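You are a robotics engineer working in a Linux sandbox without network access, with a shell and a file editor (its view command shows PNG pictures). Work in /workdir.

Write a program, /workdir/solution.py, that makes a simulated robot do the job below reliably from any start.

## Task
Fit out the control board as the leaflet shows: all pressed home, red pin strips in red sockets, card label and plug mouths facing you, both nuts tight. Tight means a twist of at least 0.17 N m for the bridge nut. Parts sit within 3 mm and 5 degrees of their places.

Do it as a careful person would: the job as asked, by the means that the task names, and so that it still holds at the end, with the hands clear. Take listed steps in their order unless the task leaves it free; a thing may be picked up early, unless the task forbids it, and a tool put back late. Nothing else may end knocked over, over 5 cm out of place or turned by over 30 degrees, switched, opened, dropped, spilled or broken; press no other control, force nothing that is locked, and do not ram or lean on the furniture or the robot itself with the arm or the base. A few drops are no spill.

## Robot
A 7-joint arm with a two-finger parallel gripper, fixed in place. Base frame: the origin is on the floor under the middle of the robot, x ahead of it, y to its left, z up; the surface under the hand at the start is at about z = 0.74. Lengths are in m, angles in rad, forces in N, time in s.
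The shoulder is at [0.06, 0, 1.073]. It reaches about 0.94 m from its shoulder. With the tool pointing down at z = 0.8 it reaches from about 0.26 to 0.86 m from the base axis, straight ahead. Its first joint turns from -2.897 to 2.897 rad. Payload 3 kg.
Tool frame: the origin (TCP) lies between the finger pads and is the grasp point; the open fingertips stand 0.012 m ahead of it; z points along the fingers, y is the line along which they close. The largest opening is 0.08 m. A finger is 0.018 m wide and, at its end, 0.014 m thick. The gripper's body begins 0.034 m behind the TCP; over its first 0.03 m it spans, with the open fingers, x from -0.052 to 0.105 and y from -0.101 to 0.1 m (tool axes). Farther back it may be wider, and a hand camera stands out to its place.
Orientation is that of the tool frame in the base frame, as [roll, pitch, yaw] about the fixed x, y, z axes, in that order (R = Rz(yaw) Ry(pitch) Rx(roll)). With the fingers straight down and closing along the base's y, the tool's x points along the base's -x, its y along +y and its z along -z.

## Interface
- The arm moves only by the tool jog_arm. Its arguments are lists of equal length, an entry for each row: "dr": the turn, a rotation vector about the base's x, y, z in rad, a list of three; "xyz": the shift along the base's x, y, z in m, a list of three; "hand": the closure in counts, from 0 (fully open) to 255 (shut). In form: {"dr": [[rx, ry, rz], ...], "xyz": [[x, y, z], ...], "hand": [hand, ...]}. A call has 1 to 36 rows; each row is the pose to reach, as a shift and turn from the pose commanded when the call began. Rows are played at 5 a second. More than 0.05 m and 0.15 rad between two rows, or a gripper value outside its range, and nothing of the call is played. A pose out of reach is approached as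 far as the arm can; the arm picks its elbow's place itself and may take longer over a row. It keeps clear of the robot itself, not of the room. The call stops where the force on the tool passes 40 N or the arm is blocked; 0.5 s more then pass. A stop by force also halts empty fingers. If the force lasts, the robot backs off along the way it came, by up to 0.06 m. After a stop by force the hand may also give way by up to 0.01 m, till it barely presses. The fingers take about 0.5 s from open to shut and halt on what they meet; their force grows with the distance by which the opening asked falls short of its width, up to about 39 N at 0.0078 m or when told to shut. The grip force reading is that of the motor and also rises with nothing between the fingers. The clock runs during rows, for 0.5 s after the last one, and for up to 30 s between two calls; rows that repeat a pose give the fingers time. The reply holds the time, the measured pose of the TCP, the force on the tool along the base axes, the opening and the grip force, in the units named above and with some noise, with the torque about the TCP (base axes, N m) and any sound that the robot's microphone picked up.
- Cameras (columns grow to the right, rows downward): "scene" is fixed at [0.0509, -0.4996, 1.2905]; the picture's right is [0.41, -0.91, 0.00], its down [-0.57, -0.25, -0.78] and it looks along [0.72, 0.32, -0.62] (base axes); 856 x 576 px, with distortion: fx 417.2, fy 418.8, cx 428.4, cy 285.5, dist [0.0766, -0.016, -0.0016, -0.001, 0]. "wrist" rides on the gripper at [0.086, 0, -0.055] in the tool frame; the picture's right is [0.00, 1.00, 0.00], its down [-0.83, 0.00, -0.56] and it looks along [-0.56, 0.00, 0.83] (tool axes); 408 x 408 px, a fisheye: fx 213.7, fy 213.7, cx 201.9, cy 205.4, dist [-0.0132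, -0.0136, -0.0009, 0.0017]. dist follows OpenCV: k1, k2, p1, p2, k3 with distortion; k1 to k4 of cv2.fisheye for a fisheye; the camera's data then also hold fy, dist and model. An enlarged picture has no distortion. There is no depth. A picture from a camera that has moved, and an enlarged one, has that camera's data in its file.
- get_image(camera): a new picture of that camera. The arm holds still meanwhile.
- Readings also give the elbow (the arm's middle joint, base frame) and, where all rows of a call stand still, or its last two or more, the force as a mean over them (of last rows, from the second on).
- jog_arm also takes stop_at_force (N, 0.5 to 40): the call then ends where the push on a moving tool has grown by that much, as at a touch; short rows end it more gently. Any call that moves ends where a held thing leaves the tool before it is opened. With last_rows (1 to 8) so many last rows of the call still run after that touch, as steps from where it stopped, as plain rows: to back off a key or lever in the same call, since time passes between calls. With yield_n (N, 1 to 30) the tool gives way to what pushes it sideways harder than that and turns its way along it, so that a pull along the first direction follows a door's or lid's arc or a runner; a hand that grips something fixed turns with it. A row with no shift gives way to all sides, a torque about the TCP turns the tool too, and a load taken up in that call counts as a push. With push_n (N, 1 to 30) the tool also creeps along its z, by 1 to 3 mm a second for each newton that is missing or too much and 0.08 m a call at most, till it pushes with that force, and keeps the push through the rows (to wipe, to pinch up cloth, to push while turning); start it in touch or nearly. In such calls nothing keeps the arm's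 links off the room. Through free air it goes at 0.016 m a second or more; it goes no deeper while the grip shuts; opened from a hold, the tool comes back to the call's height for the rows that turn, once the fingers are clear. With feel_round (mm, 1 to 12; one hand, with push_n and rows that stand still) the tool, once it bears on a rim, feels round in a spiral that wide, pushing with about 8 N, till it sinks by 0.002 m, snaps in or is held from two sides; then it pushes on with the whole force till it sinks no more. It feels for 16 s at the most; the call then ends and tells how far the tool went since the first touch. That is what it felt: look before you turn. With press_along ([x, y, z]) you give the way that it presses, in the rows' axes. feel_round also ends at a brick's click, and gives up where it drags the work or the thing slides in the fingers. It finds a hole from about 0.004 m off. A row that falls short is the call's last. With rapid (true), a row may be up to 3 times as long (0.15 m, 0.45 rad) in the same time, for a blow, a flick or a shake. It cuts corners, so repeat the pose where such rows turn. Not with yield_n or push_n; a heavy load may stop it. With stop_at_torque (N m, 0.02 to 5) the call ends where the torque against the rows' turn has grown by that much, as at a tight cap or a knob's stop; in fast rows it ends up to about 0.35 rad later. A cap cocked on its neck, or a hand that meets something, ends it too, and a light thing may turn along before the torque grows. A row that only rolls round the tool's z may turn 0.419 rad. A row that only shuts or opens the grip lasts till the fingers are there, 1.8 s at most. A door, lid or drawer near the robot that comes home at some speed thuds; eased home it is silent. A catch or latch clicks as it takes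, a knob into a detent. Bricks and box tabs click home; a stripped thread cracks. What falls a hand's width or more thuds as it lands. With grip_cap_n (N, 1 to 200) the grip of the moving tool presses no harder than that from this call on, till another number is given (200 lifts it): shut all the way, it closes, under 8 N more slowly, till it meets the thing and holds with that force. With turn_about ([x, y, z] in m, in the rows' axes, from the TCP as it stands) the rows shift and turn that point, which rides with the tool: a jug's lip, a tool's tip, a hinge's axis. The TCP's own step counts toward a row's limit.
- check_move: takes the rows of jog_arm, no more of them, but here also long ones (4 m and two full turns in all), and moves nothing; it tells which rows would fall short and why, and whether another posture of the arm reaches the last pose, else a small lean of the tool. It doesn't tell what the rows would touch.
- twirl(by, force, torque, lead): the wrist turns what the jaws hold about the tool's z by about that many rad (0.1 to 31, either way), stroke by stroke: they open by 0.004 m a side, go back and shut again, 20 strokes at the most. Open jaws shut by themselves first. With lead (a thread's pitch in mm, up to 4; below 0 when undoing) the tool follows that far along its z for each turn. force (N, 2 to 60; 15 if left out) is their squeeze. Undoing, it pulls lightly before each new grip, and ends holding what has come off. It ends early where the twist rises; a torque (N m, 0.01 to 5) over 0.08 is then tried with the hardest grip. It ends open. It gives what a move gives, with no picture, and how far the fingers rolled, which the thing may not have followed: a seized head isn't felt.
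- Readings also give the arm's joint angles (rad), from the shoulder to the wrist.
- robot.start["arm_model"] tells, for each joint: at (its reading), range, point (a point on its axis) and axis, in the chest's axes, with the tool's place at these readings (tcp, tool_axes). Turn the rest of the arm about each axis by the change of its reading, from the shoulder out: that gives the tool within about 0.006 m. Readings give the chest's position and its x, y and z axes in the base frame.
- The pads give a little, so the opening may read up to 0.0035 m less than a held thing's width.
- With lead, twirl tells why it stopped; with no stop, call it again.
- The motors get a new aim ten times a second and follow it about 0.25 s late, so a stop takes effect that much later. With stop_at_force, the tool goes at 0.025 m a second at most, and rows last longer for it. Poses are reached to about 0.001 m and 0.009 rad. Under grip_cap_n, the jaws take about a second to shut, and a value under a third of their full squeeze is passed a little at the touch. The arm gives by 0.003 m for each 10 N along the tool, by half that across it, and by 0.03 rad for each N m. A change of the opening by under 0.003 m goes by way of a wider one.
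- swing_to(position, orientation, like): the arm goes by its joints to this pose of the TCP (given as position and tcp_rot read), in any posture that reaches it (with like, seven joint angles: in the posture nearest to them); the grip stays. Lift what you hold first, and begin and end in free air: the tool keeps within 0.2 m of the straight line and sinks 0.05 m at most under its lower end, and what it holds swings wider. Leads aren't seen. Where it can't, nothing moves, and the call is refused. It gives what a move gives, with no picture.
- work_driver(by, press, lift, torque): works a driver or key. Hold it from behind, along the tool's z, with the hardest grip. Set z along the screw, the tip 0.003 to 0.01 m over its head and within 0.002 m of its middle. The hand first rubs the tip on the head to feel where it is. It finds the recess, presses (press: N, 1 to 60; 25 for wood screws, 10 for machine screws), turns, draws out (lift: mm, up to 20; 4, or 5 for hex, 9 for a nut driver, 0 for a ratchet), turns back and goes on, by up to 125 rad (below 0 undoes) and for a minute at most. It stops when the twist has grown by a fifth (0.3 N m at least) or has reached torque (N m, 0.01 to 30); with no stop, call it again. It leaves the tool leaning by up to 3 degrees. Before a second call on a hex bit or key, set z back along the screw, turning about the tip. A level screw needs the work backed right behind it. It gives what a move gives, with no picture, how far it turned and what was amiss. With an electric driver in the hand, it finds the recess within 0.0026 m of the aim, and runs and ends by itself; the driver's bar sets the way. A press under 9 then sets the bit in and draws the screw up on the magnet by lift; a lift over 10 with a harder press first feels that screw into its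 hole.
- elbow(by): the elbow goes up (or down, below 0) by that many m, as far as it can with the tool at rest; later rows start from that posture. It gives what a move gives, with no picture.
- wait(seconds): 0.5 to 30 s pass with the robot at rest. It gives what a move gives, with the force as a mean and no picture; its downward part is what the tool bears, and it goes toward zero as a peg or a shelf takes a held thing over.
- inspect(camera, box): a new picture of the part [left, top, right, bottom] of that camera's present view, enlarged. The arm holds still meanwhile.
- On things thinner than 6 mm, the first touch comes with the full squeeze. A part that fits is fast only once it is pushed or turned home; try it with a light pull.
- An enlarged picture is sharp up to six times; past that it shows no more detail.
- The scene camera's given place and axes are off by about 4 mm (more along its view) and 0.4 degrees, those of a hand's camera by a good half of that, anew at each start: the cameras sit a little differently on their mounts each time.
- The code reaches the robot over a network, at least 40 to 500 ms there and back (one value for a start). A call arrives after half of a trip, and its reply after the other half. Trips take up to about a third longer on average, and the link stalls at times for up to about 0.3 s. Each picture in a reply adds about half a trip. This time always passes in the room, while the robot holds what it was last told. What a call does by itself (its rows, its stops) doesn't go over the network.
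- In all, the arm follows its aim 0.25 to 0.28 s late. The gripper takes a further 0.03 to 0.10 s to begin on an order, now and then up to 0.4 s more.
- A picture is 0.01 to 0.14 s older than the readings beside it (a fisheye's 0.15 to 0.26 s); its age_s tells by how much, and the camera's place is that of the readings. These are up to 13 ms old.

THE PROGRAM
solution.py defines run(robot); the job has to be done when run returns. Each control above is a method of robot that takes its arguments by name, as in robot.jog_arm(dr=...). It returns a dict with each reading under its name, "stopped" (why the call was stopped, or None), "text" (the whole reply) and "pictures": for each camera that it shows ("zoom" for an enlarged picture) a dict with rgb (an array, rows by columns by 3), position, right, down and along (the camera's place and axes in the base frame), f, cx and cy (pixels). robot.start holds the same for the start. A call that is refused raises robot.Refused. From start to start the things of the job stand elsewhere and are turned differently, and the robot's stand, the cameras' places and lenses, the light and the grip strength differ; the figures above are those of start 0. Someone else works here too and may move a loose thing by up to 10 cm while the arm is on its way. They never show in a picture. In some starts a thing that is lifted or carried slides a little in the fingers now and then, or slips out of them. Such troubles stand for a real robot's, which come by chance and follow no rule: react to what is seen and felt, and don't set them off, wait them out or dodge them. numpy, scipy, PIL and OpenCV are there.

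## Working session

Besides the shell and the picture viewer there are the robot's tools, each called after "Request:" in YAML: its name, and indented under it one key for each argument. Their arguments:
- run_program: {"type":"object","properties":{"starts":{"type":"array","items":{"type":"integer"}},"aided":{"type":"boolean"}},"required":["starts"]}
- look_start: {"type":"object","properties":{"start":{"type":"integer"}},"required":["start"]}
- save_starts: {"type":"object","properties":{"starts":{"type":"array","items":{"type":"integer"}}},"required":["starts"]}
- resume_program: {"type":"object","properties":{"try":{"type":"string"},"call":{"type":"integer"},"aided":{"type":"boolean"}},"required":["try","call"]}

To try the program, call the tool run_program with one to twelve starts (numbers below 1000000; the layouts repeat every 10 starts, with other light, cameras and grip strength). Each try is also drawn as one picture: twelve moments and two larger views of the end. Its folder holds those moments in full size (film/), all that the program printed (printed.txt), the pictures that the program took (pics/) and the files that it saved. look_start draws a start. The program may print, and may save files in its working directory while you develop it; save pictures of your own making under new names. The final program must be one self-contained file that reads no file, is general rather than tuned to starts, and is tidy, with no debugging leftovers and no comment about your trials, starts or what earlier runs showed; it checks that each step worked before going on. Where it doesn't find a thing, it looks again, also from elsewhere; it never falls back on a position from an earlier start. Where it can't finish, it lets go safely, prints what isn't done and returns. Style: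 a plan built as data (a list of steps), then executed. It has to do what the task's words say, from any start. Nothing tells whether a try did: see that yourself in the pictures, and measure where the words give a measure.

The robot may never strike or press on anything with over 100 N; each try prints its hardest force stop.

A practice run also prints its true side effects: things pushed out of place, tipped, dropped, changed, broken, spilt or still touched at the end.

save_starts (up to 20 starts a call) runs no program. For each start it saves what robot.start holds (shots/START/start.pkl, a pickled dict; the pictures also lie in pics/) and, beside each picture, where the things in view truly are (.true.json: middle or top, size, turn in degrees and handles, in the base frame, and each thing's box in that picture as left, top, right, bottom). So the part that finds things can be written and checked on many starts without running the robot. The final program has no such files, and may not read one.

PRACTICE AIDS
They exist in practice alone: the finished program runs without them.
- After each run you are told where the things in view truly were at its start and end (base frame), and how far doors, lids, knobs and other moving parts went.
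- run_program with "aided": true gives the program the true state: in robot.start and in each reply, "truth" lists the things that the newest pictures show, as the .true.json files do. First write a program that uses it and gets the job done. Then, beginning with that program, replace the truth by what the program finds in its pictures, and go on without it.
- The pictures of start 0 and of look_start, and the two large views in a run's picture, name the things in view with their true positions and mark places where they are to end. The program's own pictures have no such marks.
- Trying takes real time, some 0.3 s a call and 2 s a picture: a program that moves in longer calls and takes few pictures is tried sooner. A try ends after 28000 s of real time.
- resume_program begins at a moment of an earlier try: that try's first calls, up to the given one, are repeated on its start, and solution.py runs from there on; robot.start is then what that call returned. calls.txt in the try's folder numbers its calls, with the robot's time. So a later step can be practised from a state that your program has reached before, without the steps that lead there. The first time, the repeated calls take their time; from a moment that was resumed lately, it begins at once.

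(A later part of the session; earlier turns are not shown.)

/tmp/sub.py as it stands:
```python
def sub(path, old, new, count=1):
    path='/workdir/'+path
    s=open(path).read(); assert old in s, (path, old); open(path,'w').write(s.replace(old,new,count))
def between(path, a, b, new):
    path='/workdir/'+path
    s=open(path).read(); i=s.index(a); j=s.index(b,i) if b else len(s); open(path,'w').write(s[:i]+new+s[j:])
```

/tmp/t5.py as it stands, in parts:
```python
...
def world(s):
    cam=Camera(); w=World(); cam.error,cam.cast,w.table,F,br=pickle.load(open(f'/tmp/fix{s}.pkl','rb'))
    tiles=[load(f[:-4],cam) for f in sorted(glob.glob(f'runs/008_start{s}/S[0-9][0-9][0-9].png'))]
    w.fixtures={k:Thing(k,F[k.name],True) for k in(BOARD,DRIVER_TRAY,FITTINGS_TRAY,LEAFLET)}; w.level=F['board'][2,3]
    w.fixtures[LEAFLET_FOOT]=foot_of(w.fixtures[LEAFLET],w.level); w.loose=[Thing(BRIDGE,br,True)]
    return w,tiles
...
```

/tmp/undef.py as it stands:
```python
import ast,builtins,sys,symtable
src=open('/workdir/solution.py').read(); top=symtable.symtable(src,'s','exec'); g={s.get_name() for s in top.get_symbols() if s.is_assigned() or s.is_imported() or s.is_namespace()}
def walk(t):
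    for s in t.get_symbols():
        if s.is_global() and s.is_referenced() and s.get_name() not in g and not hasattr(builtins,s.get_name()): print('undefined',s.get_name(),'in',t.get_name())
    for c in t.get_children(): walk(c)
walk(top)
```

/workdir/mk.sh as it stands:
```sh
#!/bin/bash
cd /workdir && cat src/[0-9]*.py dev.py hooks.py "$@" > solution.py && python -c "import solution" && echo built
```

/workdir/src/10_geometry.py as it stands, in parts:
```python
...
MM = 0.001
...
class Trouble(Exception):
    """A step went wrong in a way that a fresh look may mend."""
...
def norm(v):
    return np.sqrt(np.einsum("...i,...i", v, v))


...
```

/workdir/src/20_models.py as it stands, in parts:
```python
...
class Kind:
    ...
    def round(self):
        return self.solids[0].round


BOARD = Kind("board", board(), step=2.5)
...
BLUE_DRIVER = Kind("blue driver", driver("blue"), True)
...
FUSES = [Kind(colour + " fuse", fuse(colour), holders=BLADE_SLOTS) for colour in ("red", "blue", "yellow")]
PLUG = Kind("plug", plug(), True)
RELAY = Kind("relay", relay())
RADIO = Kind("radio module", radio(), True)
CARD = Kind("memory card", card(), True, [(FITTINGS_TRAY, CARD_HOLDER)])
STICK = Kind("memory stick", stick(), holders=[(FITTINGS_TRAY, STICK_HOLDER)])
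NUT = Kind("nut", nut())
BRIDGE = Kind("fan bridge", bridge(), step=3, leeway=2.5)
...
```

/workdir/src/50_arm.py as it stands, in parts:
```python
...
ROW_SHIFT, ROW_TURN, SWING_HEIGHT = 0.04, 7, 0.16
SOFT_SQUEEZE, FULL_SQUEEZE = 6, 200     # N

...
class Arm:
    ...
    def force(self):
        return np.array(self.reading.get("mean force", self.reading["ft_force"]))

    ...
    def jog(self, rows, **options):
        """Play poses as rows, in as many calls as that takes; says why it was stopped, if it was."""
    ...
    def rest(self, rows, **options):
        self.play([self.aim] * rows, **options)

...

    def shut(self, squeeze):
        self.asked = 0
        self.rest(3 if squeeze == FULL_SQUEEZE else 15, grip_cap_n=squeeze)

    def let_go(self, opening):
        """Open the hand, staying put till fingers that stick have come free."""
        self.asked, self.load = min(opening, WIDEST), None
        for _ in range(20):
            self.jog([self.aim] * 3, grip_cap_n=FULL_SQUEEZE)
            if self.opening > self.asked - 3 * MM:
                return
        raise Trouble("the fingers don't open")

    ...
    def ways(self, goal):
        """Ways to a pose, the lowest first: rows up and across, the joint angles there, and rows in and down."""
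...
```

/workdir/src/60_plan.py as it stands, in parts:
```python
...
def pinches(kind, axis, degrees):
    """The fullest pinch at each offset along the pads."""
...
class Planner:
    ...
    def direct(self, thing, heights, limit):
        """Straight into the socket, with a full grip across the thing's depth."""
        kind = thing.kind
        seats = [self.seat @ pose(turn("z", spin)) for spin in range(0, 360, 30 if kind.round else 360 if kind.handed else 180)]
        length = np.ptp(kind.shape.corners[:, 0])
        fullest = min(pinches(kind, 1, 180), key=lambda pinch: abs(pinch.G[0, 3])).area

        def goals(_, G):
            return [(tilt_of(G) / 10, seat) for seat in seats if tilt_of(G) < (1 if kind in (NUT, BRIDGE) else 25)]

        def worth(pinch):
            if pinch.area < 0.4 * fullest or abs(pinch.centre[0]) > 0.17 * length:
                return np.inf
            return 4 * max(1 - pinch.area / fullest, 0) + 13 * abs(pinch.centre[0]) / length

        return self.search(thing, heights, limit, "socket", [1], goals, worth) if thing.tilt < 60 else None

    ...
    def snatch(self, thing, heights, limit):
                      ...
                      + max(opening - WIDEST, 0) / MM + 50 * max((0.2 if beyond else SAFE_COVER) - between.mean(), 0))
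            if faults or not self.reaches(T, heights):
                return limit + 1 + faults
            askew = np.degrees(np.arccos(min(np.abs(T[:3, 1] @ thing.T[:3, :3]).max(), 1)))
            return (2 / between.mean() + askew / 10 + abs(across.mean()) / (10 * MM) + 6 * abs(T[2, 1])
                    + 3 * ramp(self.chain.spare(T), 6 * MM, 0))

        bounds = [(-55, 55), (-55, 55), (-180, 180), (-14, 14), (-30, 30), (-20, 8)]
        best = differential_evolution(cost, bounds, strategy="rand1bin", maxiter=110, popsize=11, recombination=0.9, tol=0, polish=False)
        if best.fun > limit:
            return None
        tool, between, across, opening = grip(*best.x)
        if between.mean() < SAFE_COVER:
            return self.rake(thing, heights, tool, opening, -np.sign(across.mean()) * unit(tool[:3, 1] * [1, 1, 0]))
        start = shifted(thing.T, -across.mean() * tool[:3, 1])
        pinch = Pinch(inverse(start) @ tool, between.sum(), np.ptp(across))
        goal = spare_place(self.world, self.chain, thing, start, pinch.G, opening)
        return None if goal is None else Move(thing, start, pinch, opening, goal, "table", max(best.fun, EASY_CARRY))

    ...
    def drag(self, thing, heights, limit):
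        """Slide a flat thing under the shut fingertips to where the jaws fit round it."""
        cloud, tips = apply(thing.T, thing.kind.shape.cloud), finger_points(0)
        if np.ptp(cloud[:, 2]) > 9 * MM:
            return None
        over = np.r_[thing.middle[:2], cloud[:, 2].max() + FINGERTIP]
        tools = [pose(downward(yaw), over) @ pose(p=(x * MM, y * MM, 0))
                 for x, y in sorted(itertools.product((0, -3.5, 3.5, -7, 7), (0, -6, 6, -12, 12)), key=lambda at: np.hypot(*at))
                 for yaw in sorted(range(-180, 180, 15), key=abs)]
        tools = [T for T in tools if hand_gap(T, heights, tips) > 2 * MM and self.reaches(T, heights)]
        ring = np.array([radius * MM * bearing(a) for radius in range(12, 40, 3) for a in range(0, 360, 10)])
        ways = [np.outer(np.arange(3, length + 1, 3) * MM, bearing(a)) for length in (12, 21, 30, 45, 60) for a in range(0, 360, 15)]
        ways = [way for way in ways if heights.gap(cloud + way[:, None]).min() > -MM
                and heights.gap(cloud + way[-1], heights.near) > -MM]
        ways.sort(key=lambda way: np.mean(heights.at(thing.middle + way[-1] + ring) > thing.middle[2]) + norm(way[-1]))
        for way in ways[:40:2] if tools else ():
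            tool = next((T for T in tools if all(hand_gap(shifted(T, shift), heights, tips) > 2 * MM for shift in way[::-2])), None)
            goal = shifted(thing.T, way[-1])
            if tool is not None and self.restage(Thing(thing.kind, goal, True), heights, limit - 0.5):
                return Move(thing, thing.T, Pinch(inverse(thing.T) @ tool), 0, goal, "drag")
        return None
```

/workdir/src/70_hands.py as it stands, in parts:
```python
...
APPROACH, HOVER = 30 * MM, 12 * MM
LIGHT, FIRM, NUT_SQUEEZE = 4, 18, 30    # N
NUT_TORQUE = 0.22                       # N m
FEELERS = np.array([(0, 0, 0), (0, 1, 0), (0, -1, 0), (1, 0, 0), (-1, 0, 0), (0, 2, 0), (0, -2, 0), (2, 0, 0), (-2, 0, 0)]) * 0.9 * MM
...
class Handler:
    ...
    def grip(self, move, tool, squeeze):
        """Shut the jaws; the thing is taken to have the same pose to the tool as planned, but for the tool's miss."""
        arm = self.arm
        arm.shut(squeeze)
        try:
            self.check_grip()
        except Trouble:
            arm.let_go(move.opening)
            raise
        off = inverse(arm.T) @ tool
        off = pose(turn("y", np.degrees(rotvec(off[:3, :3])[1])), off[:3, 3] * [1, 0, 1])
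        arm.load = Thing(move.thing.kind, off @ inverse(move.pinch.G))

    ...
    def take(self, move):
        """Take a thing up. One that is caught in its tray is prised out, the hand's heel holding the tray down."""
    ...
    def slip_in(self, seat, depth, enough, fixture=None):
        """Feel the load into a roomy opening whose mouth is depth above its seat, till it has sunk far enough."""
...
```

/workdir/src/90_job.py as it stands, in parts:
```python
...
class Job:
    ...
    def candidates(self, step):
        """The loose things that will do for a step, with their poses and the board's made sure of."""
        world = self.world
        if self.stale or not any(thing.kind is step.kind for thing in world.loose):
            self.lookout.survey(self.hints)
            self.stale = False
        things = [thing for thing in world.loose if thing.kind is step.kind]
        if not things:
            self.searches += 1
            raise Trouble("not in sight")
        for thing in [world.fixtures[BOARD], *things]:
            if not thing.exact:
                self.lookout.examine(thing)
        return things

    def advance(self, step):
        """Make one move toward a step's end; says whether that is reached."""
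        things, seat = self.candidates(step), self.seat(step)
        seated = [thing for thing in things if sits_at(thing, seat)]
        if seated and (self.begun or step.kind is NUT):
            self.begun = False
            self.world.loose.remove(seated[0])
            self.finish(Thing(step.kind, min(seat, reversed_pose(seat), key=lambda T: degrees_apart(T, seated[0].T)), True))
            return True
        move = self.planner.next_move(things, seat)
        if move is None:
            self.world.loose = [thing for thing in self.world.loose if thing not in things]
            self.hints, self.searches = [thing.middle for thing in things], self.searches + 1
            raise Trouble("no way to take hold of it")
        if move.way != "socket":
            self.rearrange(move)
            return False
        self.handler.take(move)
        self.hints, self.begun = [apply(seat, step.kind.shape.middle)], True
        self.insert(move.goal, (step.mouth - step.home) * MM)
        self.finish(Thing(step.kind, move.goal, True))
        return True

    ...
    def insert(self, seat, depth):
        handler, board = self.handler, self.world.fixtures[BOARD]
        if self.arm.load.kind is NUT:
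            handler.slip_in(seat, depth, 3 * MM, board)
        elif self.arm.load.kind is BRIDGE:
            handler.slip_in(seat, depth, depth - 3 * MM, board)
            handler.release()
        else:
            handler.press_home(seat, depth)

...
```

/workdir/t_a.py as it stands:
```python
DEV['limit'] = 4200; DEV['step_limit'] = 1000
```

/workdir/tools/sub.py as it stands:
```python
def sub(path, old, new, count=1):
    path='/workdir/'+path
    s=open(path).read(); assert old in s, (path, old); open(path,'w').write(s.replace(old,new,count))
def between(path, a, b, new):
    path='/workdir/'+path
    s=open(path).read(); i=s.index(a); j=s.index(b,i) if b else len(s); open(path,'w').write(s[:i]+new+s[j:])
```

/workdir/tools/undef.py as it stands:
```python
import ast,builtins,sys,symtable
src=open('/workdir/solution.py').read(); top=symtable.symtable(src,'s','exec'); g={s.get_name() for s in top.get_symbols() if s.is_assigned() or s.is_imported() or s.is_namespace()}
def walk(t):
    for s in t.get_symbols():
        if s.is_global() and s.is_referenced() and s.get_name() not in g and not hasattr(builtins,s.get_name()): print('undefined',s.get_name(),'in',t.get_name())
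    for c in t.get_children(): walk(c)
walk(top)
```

View /tmp/a.png

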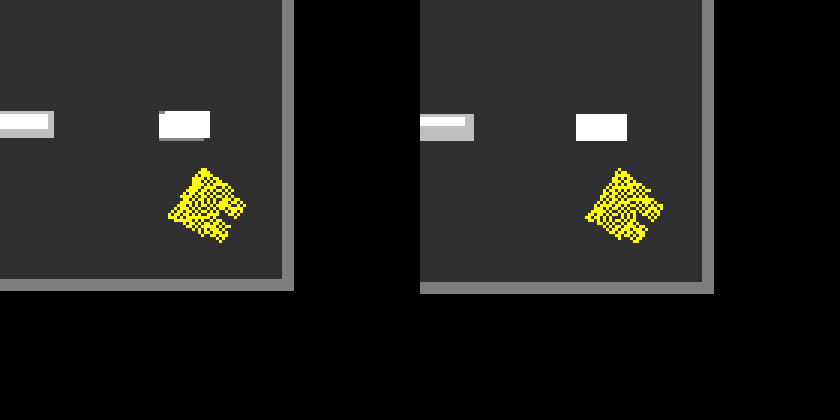

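```bash
cd /workdir; cat > /tmp/e12.py <<'E'
import sys; sys.path.insert(0,'/tmp')
from sub import *
between('src/50_arm.py','    def shut','    def let_go','''    def shut(self, squeeze):
        """Shut the hand; a jolt as the pads meet the thing does no harm if it leaves no force."""
        self.asked, rows = 0, 3 if squeeze == FULL_SQUEEZE else 15
        if self.jog([self.aim] * rows, grip_cap_n=squeeze):
            self.rest(rows)
            if norm(self.force) > LIGHT:
                raise Trouble("the fingers jam")

''')
sub('src/50_arm.py','SOFT_SQUEEZE, FULL_SQUEEZE = 6, 200     # N','LIGHT, FIRM = 4, 18                                     # pushes, in N\nSOFT_SQUEEZE, NUT_SQUEEZE, FULL_SQUEEZE = 6, 30, 200    # N')
sub('src/70_hands.py','''LIGHT, FIRM, NUT_SQUEEZE = 4, 18, 30    # N
NUT_TORQUE = 0.22                       # N m''','NUT_TORQUE = 0.22   # N m')
sub('src/70_hands.py','''        arm.shut(squeeze)
        try:
''','''        try:
            arm.shut(squeeze)
''')
sub('src/90_job.py','handler.slip_in(seat, depth, depth - 3 * MM, board)','handler.slip_in(seat, depth, depth - 3 * MM)')
sub('src/90_job.py','''        self.handler.take(move)
        self.hints, self.begun''','''        self.handler.take(move)
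        self.hints, self.begun''')
sub('src/90_job.py','''        for thing in [world.fixtures[BOARD], *things]:
            if not thing.exact:
''','''        for thing in [world.fixtures[BOARD], *things]:
            if not thing.exact or step.kind is BRIDGE:  # once in the hand, the bridge hides the board
''')
sub('src/60_plan.py','fullest = min(pinches(kind, 1, 180), key=lambda pinch: abs(pinch.G[0, 3])).area','fullest = max(pinch.area for pinch in pinches(kind, 1, 180))')
sub('src/60_plan.py','for way in ways[:40:2] if tools else ():','for way in ways[:40:2] + ways[1:40:2] if tools else ():')
sub('src/60_plan.py','''        best = differential_evolution(cost, bounds, strategy="rand1bin", maxiter=110, popsize=11, recombination=0.9, tol=0, polish=False)
        if best.fun > limit:
            return None
''','''        searches = (differential_evolution(cost, bounds, strategy="rand1bin", maxiter=110, popsize=11, recombination=0.9,
                                           tol=0, polish=False) for _ in range(3))
        best = next((found for found in searches if found.fun < limit), None)
        if best is None:
            return None
''')
E
python /tmp/e12.py; cat > /tmp/fu.py <<'E'
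exec(open('/workdir/off.py').read())
for k in [BLUE_DRIVER,FUSES[0],PLUG,RELAY,RADIO,CARD,STICK,NUT,BRIDGE]:
    P=pinches(k,1,180); print(k.name,min(P,key=lambda p:abs(p.G[0,3])).area,[(round(p.G[0,3]*1000),round(p.area)) for p in P])
E
python /tmp/fu.py; grep -h "MOVE.*fan bridge" runs/036*/log.txt | cut -c1-150
```

```text
blue driver 109.5 [(10, 45), (8, 66), (5, 86), (3, 103), (0, 110), (-3, 103), (-5, 86), (-8, 66), (-10, 45)]
red fuse 225.0 [(10, 107), (7, 138), (5, 164), (2, 195), (0, 225), (-2, 195), (-5, 164), (-7, 138), (-10, 107)]
plug 247.5 [(8, 135), (6, 165), (4, 195), (2, 225), (0, 248), (-2, 225), (-4, 195), (-6, 165), (-8, 135)]
relay 324.0 [(12, 162), (9, 216), (6, 267), (3, 315), (0, 324), (-3, 315), (-6, 264), (-9, 216), (-12, 162)]
radio module 90.0 [(13, 25), (10, 40), (6, 58), (3, 75), (0, 90), (-3, 72), (-7, 58), (-10, 40), (-13, 25)]
memory card 324.0 [(12, 162), (9, 216), (6, 270), (3, 324), (0, 324), (-3, 324), (-6, 270), (-9, 216), (-12, 162)]
memory stick 288.0 [(8, 162), (6, 198), (4, 234), (2, 270), (0, 288), (-2, 270), (-4, 234), (-6, 198), (-8, 162)]
nut 70.0 [(12, 20), (9, 40), (6, 65), (3, 70), (0, 70), (-3, 70), (-6, 65), (-9, 40), (-12, 20)]
fan bridge 72.0 [(60, 112), (45, 144), (30, 112), (15, 72), (0, 72), (-15, 72), (-30, 112), (-45, 144), (-60, 112)]
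1690.2  45.2 p177 MOVE socket fan bridge (580.6 283.0 13.6|0.1 -0.0 89.9) -> [695.  15.] [y y90 p-0>y-86 p0 a72 w44.0 o54.0 c0.0]
2050.4  95.1 p270 MOVE socket fan bridge (499.8 122.7 -0.3|0.2 -0.1 84.1) -> [688.  99.] [y y84 p-0>y85 p-0 a112 w39.7 o54.1 c1.8]
2179.5 100.3 p304 MOVE socket fan bridge (389.0 310.7 0.0|-0.1 -0.1 -179.5) -> [688.  99.] [y y-180 p-0>y85 p-0 a112 w39.7 o54.0 c1.8]
2312.5 106.1 p338 MOVE socket fan bridge (389.8 309.9 -0.1|0.2 -0.0 0.2) -> [688.  99.] [y y0 p-0>y85 p-0 a112 w39.7 o54.0 c1.8]
2443.5 112.5 p372 MOVE table fan bridge (389.2 309.2 0.0|-0.0 0.1 0.3) -> [390. 310.] [y y0 p0>y60 p-0 a112 w39.7 o54.0 c2.4]
2497.5 112.9 p377 MOVE socket fan bridge (390.6 311.4 -0.3|0.1 0.1 60.5) -> [688.  99.] [y y61 p0>y85 p-0 a112 w39.7 o54.0 c1.8]
2622.9 119.1 p411 MOVE socket fan bridge (390.5 310.4 -0.2|0.1 -0.0 -179.9) -> [688.  99.] [y y-180 p-0>y85 p-0 a112 w39.7 o54.0 c1.8]
2755.5 125.2 p445 MOVE socket fan bridge (389.3 309.4 0.1|0.2 0.1 0.3) -> [688.  99.] [y y0 p0>y85 p-0 a112 w39.7 o54.0 c1.8]
2879.6 131.5 p479 MOVE table fan bridge (390.0 310.9 -0.1|-0.2 0.0 -0.1) -> [390. 310.] [y y-0 p0>y60 p-0 a112 w39.7 o54.0 c2.4]
2926.9 131.9 p484 MOVE socket fan bridge (390.4 310.3 -0.2|0.1 0.0 59.6) -> [688.  99.] [y y60 p0>y85 p-0 a112 w39.7 o54.0 c1.8]
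3056.1 138.3 p518 MOVE socket fan bridge (390.5 310.4 -0.0|-0.5 -0.1 -179.5) -> [688.  99.] [y y-180 p-0>y85 p-0 a112 w39.7 o54.1 c1.8]
2272.5  71.8 p298 MOVE socket fan bridge (524.6 327.4 10.8|-3.0 4.9 152.1) -> [709.   1.] [y y152 p5>y-87 p0 a54 w44.0 o54.0 c1.2]
2213.1  75.9 p294 MOVE socket fan bridge (546.6 304.2 13.1|-2.7 -0.2 93.4) -> [726.  51.] [y y93 p-0>y-89 p0 a72 w44.0 o54.0 c0.1]
1697.3  51.8 p177 MOVE socket fan bridge (518.6 410.5 11.5|-5.1 4.7 134.7) -> [622.  54.] [y y135 p5>y88 p-0 a54 w44.0 o54.0 c1.3]
2080.2  97.9 p290 MOVE table fan bridge (504.9 214.7 6.7|-18.2 -0.1 90.9) -> [390. 310.] [y y91 p-0>y-59 p0 a98 w39.7 o47.6 c4.8]
2177.9 103.2 p319 MOVE socket fan bridge (393.2 309.4 -0.5|0.3 0.0 116.8) -> [517.   7.] [y y117 p0>y3 p-0 a112 w39.7 o54.1 c1.8]
2314.3 109.5 p353 MOVE socket fan bridge (391.0 309.6 -0.4|-0.2 -0.0 -0.1) -> [517.   6.] [y y-0 p-0>y3 p-0 a112 w39.7 o54.0 c1.8]
2448.7 115.4 p387 MOVE socket fan bridge (390.4 310.5 -0.7|-0.1 0.1 0.0) -> [517.   6.] [y y0 p0>y3 p-0 a112 w39.7 o54.0 c1.8]
1637.2  53.2 p222 MOVE socket fan bridge (542.4 258.0 12.2|-2.3 1.2 118.9) -> [588. -30.] [y y119 p1>y14 p-0 a54 w44.0 o54.0 c1.1]
2333.5 102.5 p303 MOVE table fan bridge (469.3 401.5 -0.1|0.0 0.0 81.6) -> [450.  -0.] [y y82 p0>y22 p-0 a36 w39.7 o54.0 c3.5]
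2397.0 103.0 p308 MOVE socket fan bridge (450.9 0.5 -0.2|-0.0 -0.0 21.5) -> [702.  48.] [y y21 p-0>y-90 p-0 a112 w39.7 o54.0 c1.8]
2541.4 109.4 p342 MOVE socket fan bridge (450.4 0.0 -0.0|-0.1 0.2 -0.0) -> [702.  48.] [y y-0 p0>y-90 p-0 a54 w44.0 o54.0 c1.8]
```

```bash
cd /workdir; python - <<'E'
import sys; sys.path.insert(0,'/tmp')
from sub import *
sub('src/60_plan.py','fullest = max(pinch.area for pinch in pinches(kind, 1, 180))','fullest = min(pinches(kind, 1, 180), key=lambda pinch: abs(pinch.G[0, 3])).area')
E
for s in 110 113 114 115 116 117 119; do echo == $s; grep "push.*\|FITTED fan\|twirl" runs/036_start$s/log.txt | awk '/STEP 16/{f=1} {print}' | grep -A0 "twirl\|FITTED fan" | cut -c1-230 | sed 's/{.*}//' ; done; grep -h "FITTED.*False\|top False\|fast? True" runs/036*/log.txt | cut -c1-170
```

```text
== 110
1752.1  45.8 p180 FITTED fan bridge True s512 e0.89 c0.63 l506 dinf [-0.2 40.4 42.5|0.2 0.2 0.1] tight s497 e0.88 c0.62 l505 dinf no truth
--
1783.1  46.6 p182  twirl  z 63.7 19.373 7 [0.0, 0.0, 0.0] q7 1.98  None
1854.3  46.7 p182  twirl  z 62.5 15.708 6 [-0.01, -0.04, 0.02] q7 1.98  None
1914.2  46.7 p182  twirl  z 63.1 3.194 4 [0.01, 0.01, 0.0] q7 -0.56  the twist at the wrist rose to the torque asked for
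--
1998.3  47.8 p189  twirl  z 64.4 19.722 7 [-0.01, 0.02, 0.0] q7 1.96  None
2067.5  47.9 p189  twirl  z 61.6 17.994 8 [0.01, -0.03, 0.02] q7 0.73  the twist at the wrist rose to the torque asked for
== 113
2330.9  72.1 p301 FITTED fan bridge True s469 e0.79 c0.63 l510 dinf [-0.1 39.5 42.2|-1.6 0.2 -0.4] tight s459 e0.80 c0.62 l508 dinf no truth
--
2379.3  73.1 p303  twirl  z 67.2 19.373 7 [-0.02, -0.03, -0.01] q7 2.00  None
2449.1  73.2 p303  twirl  z 62.1 15.708 6 [0.0, 0.0, 0.01] q7 1.97  None
2509.3  73.2 p303  twirl  z 64.6 3.211 4 [-0.04, 0.0, 0.01] q7 -0.69  the twist at the wrist rose to the torque asked for
--
2597.1  74.4 p310  twirl  z 64.9 19.722 7 [-0.02, -0.01, -0.01] q7 1.97  None
2666.6  74.5 p310  twirl  z 61.5 17.994 8 [0.02, 0.01, 0.03] q7 0.58  the twist at the wrist rose to the torque asked for
== 114
2265.9  76.3 p297 FITTED fan bridge True s313 e0.81 c0.54 l579 dinf [0.1 40.6 42.1|0.3 0.1 0.0] tight s310 e0.81 c0.54 l579 dinf no truth
--
2302.2  77.1 p299  twirl  z 65.1 16.057 6 [0.02, 0.0, -0.01] q7 1.97  None
2362.9  77.2 p299  twirl  z 60.9 18.85 7 [0.05, 0.01, 0.0] q7 1.95  None
2433.5  77.3 p299  twirl  z 62.5 2.321 3 [-0.02, -0.01, 0.02] q7 1.00  the twist at the wrist rose to the torque asked for
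--
2506.8  78.4 p306  twirl  z 64.8 19.548 7 [0.01, 0.01, 0.0] q7 1.93  None
2577.3  78.5 p306  twirl  z 61.8 15.708 6 [-0.01, -0.04, -0.03] q7 1.93  None
2638.1  78.5 p306  twirl  z 63.3 2.339 3 [-0.03, 0.02, 0.03] q7 0.69  the twist at the wrist rose to the torque asked for
== 115
1734.9  52.2 p180 FITTED fan bridge True s1181 e0.89 c0.91 l512 dinf [0.2 40.5 43.0|0.1 0.3 -0.2] tight s1172 e0.90 c0.91 l513 dinf no truth
--
1767.6  53.2 p182  twirl  z 65.4 19.722 7 [0.0, 0.02, -0.01] q7 2.04  None
1837.7  53.3 p182  twirl  z 62.3 17.994 8 [0.03, -0.01, 0.01] q7 0.78  the twist at the wrist rose to the torque asked for
--
2011.5  55.4 p192  twirl  z 65.0 19.373 7 [0.01, -0.01, 0.01] q7 2.08  None
2073.0  55.5 p192  twirl  z 61.7 18.675 7 [-0.02, -0.01, 0.0] q7 2.00  None
2142.0  55.5 p192  twirl  z 63.3 0.017 2 [0.02, -0.01, -0.02] q7 -0.63  the twist at the wrist rose to the torque asked for
== 116
2486.3 115.7 p390 FITTED fan bridge True s1064 e0.91 c0.90 l515 dinf [-0.2 40.6 42.4|0.3 -0.1 -0.0] tight s1067 e0.91 c0.90 l516 dinf no truth
--
2523.1 116.5 p392  twirl  z 64.7 21.118 7 [-0.02, 0.01, 0.0] q7 2.01  None
2586.1 116.6 p392  twirl  z 61.6 16.563 8 [-0.01, 0.0, 0.0] q7 -0.89  the twist at the wrist rose to the torque asked for
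--
2983.4 134.0 p477  twirl  z 64.8 18.151 7 [0.01, 0.0, 0.01] q7 2.07  None
3045.7 134.1 p477  twirl  z 61.6 15.708 6 [0.03, -0.01, -0.01] q7 2.07  None
3106.5 134.1 p477  twirl  z 62.0 4.084 4 [0.04, 0.01, -0.02] q7 -0.30  the twist at the wrist rose to the torque asked for
== 117
1678.7  53.7 p225 FITTED fan bridge True s1184 e0.88 c0.91 l538 dinf [0.3 40.1 42.2|-0.3 0.1 -179.9] tight s1181 e0.89 c0.91 l538 dinf no truth
--
1717.7  55.0 p227  twirl  z 64.2 21.118 7 [0.05, 0.01, -0.03] q7 1.71  None
1780.0  55.1 p227  twirl  z 62.1 16.808 8 [0.0, -0.03, 0.01] q7 -0.75  the twist at the wrist rose to the torque asked for
--
2032.1  63.5 p268  twirl  z 63.6 18.675 7 [-0.01, 0.01, 0.0] q7 2.07  None
2093.3  63.6 p268  twirl  z 60.2 18.85 7 [-0.02, 0.0, -0.01] q7 2.07  None
2162.3  63.7 p268  twirl  z 63.7 0.192 2 [0.03, 0.0, 0.01] q7 -0.29  the twist at the wrist rose to the torque asked for
== 119
2582.5 109.8 p345 FITTED fan bridge True s278 e0.87 c0.54 l451 dinf [0.1 39.9 43.3|0.0 0.2 0.1] tight s281 e0.87 c0.53 l512 dinf no truth
--
2617.4 110.7 p347  twirl  z 65.5 16.057 6 [0.01, 0.01, 0.01] q7 1.99  None
2678.5 110.8 p347  twirl  z 62.1 15.708 6 [0.0, 0.0, 0.01] q7 1.95  None
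2739.4 110.8 p347  twirl  z 62.3 5.411 4 [-0.04, -0.01, 0.02] q7 1.02  the twist at the wrist rose to the torque asked for
--
2829.2 111.9 p354  twirl  z 64.5 16.406 6 [0.03, -0.01, -0.02] q7 1.96  None
2890.6 112.0 p354  twirl  z 61.2 15.708 6 [-0.01, 0.02, -0.03] q7 1.92  None
2951.7 112.1 p354  twirl  z 62.3 5.411 4 [0.0, -0.01, -0.04] q7 0.92  the twist at the wrist rose to the torque asked for
2235.2  70.2 p293  fast? True
```

```bash
cd /workdir; grep -B12 -A12 "fast? True" runs/036*/log.txt | grep -v "travel\|swing" | cut -c18-230; ./mk.sh t_a.py; python /tmp/undef.py; timeout 280 python mock.py 2>&1 | tail -3 | cut -c1-200
```

```text
/log.txt-2192.8  69.1 p291 === STEP 15 relay
/log.txt-2192.8  70.0 p291 MOVE socket relay (403.6 -326.2 0.0|-0.0 0.0 34.1) -> [626. -20.] [y y34 p0>y-87 p0 a324 w16.0 o26.0 c0.0]
/log.txt-2202.0  70.0 p292  over s74 e0.90 c0.62 l102 dinf [-0.   -0.04  0.  ] no truth
/log.txt-2207.9  70.0 p292   off 1.0 -> 1.0 [-0.1  0.2  0.4]
/log.txt-2215.3  70.0 p292  took 15.7 [-1.85  0.    0.69]
/log.txt-2223.1  70.1 p293  load s31 e0.80 c0.55 l60 dinf [ 0.01  0.   -2.15] [31, 31, 30, 29, -23] ADOPTED -2.1 no truth
/log.txt-2223.1  70.2 p293  fixture s654 e0.89 c0.82 l408 dinf [ 0.12 -0.15]
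/log.txt-2227.8  70.2 p293   push 6 y1 [15.5 -44.3 21.3|-0.1 0.1 0.2] d [ 0.6  0.3 -0.5] [-1.  -0.1  5.4] 
/log.txt-2231.5  70.2 p293   push 18 y1 [17.3 -44.3 17.9|0.4 0.6 0.1] d [-0.1 -2.1 -3.3] [-0.5 -0.6 15.9] 
/log.txt-2233.9  70.2 p293   push 2 y1 [17.4 -44.3 17.8|0.1 0.7 0.2] d [ 0.1 -0.1 -0.1] [ 2.2 -0.6  3.5] 
/log.txt-2233.9  70.2 p293    ! jog_arm  stopped in row 3: the force on the tool changed by as much as was asked; the commanded pose now lies on the row's line, as far alo [3.7, -0.2, -0.7]
/log.txt:2235.2  70.2 p293  fast? True
/log.txt-2246.6  70.2 p293   push 6 y1 [15.1 -44.3 59.6|179.8 -0.4 -179.8] d [-0.1  0.9 -0.3] [-0.9  0.8  5.2] 
/log.txt-2246.6  70.2 p293    ! jog_arm snap  [-1.4, 0.4, 19.2]
/log.txt-2249.4  70.2 p293   push 18 y1 [14.8 -44.3 55.2|179.8 0.0 -179.9] d [ 0.   0.3 -4.4] [-2.1  0.7 15.4] snap
/log.txt-2251.4  70.2 p293   push 2 y1 [14.9 -46.4 55.3|-179.8 0.0 -179.9] d [-2.1 -0.3  0.1] [ 1.7 -0.1  4.1] 
/log.txt-2254.2  70.2 p293  top True
/log.txt-2254.2  70.3 p294 FITTED relay True s121 e0.99 c0.79 l95 dinf [15.7 -44.1 13.4|0.4 1.4 0.3] tight s122 e0.99 c0.80 l95 dinf no truth
/log.txt-2254.2  70.3 p294 === STEP 16 fan bridge
/log.txt-2272.5  70.6 p298 examined fan bridge s4053 e0.88 c0.88 l1918 dinf (524.6 327.4 10.8|-3.0 4.9 152.1)
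/log.txt-2272.5  71.8 p298 MOVE socket fan bridge (524.6 327.4 10.8|-3.0 4.9 152.1) -> [709.   1.] [y y152 p5>y-87 p0 a54 w44.0 o54.0 c1.2]
built
The board is fitted out.
203 MB 2188 s 22 cpu 146 pics
```

View /workdir/runs/036_start115/film.png

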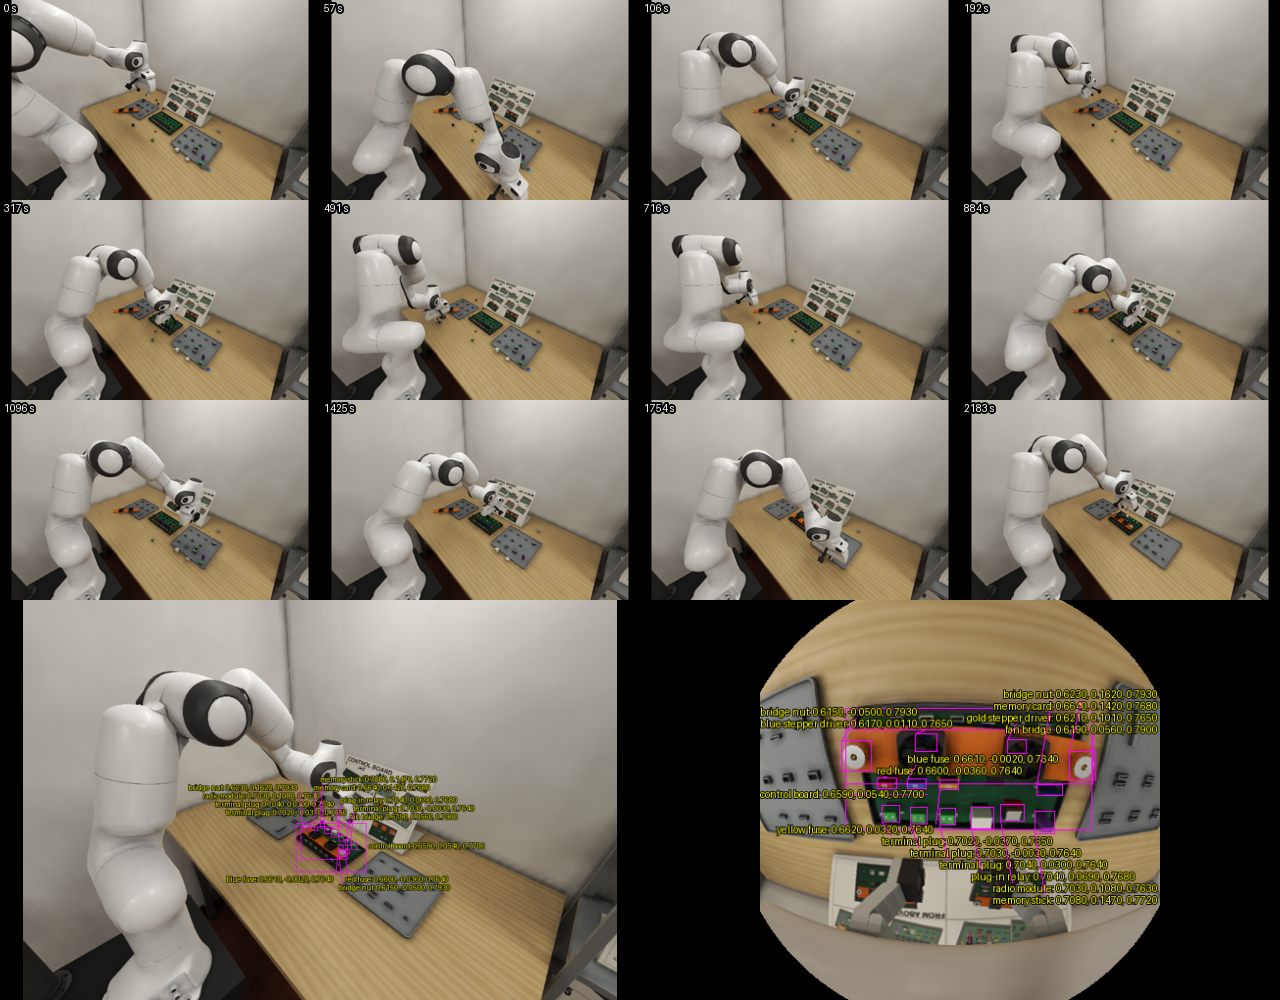

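```bash
cd /workdir; echo "DEV['limit'] = 3700; DEV['step_limit'] = 900" > t_a.py; ./mk.sh t_a.py; cp -r src old/src_1735; rm -f runs/035_*/views*.pkl; df -h /workdir | tail -1
```

```text
built
/dev/vda        252G  4.3G   77G   6% /
```

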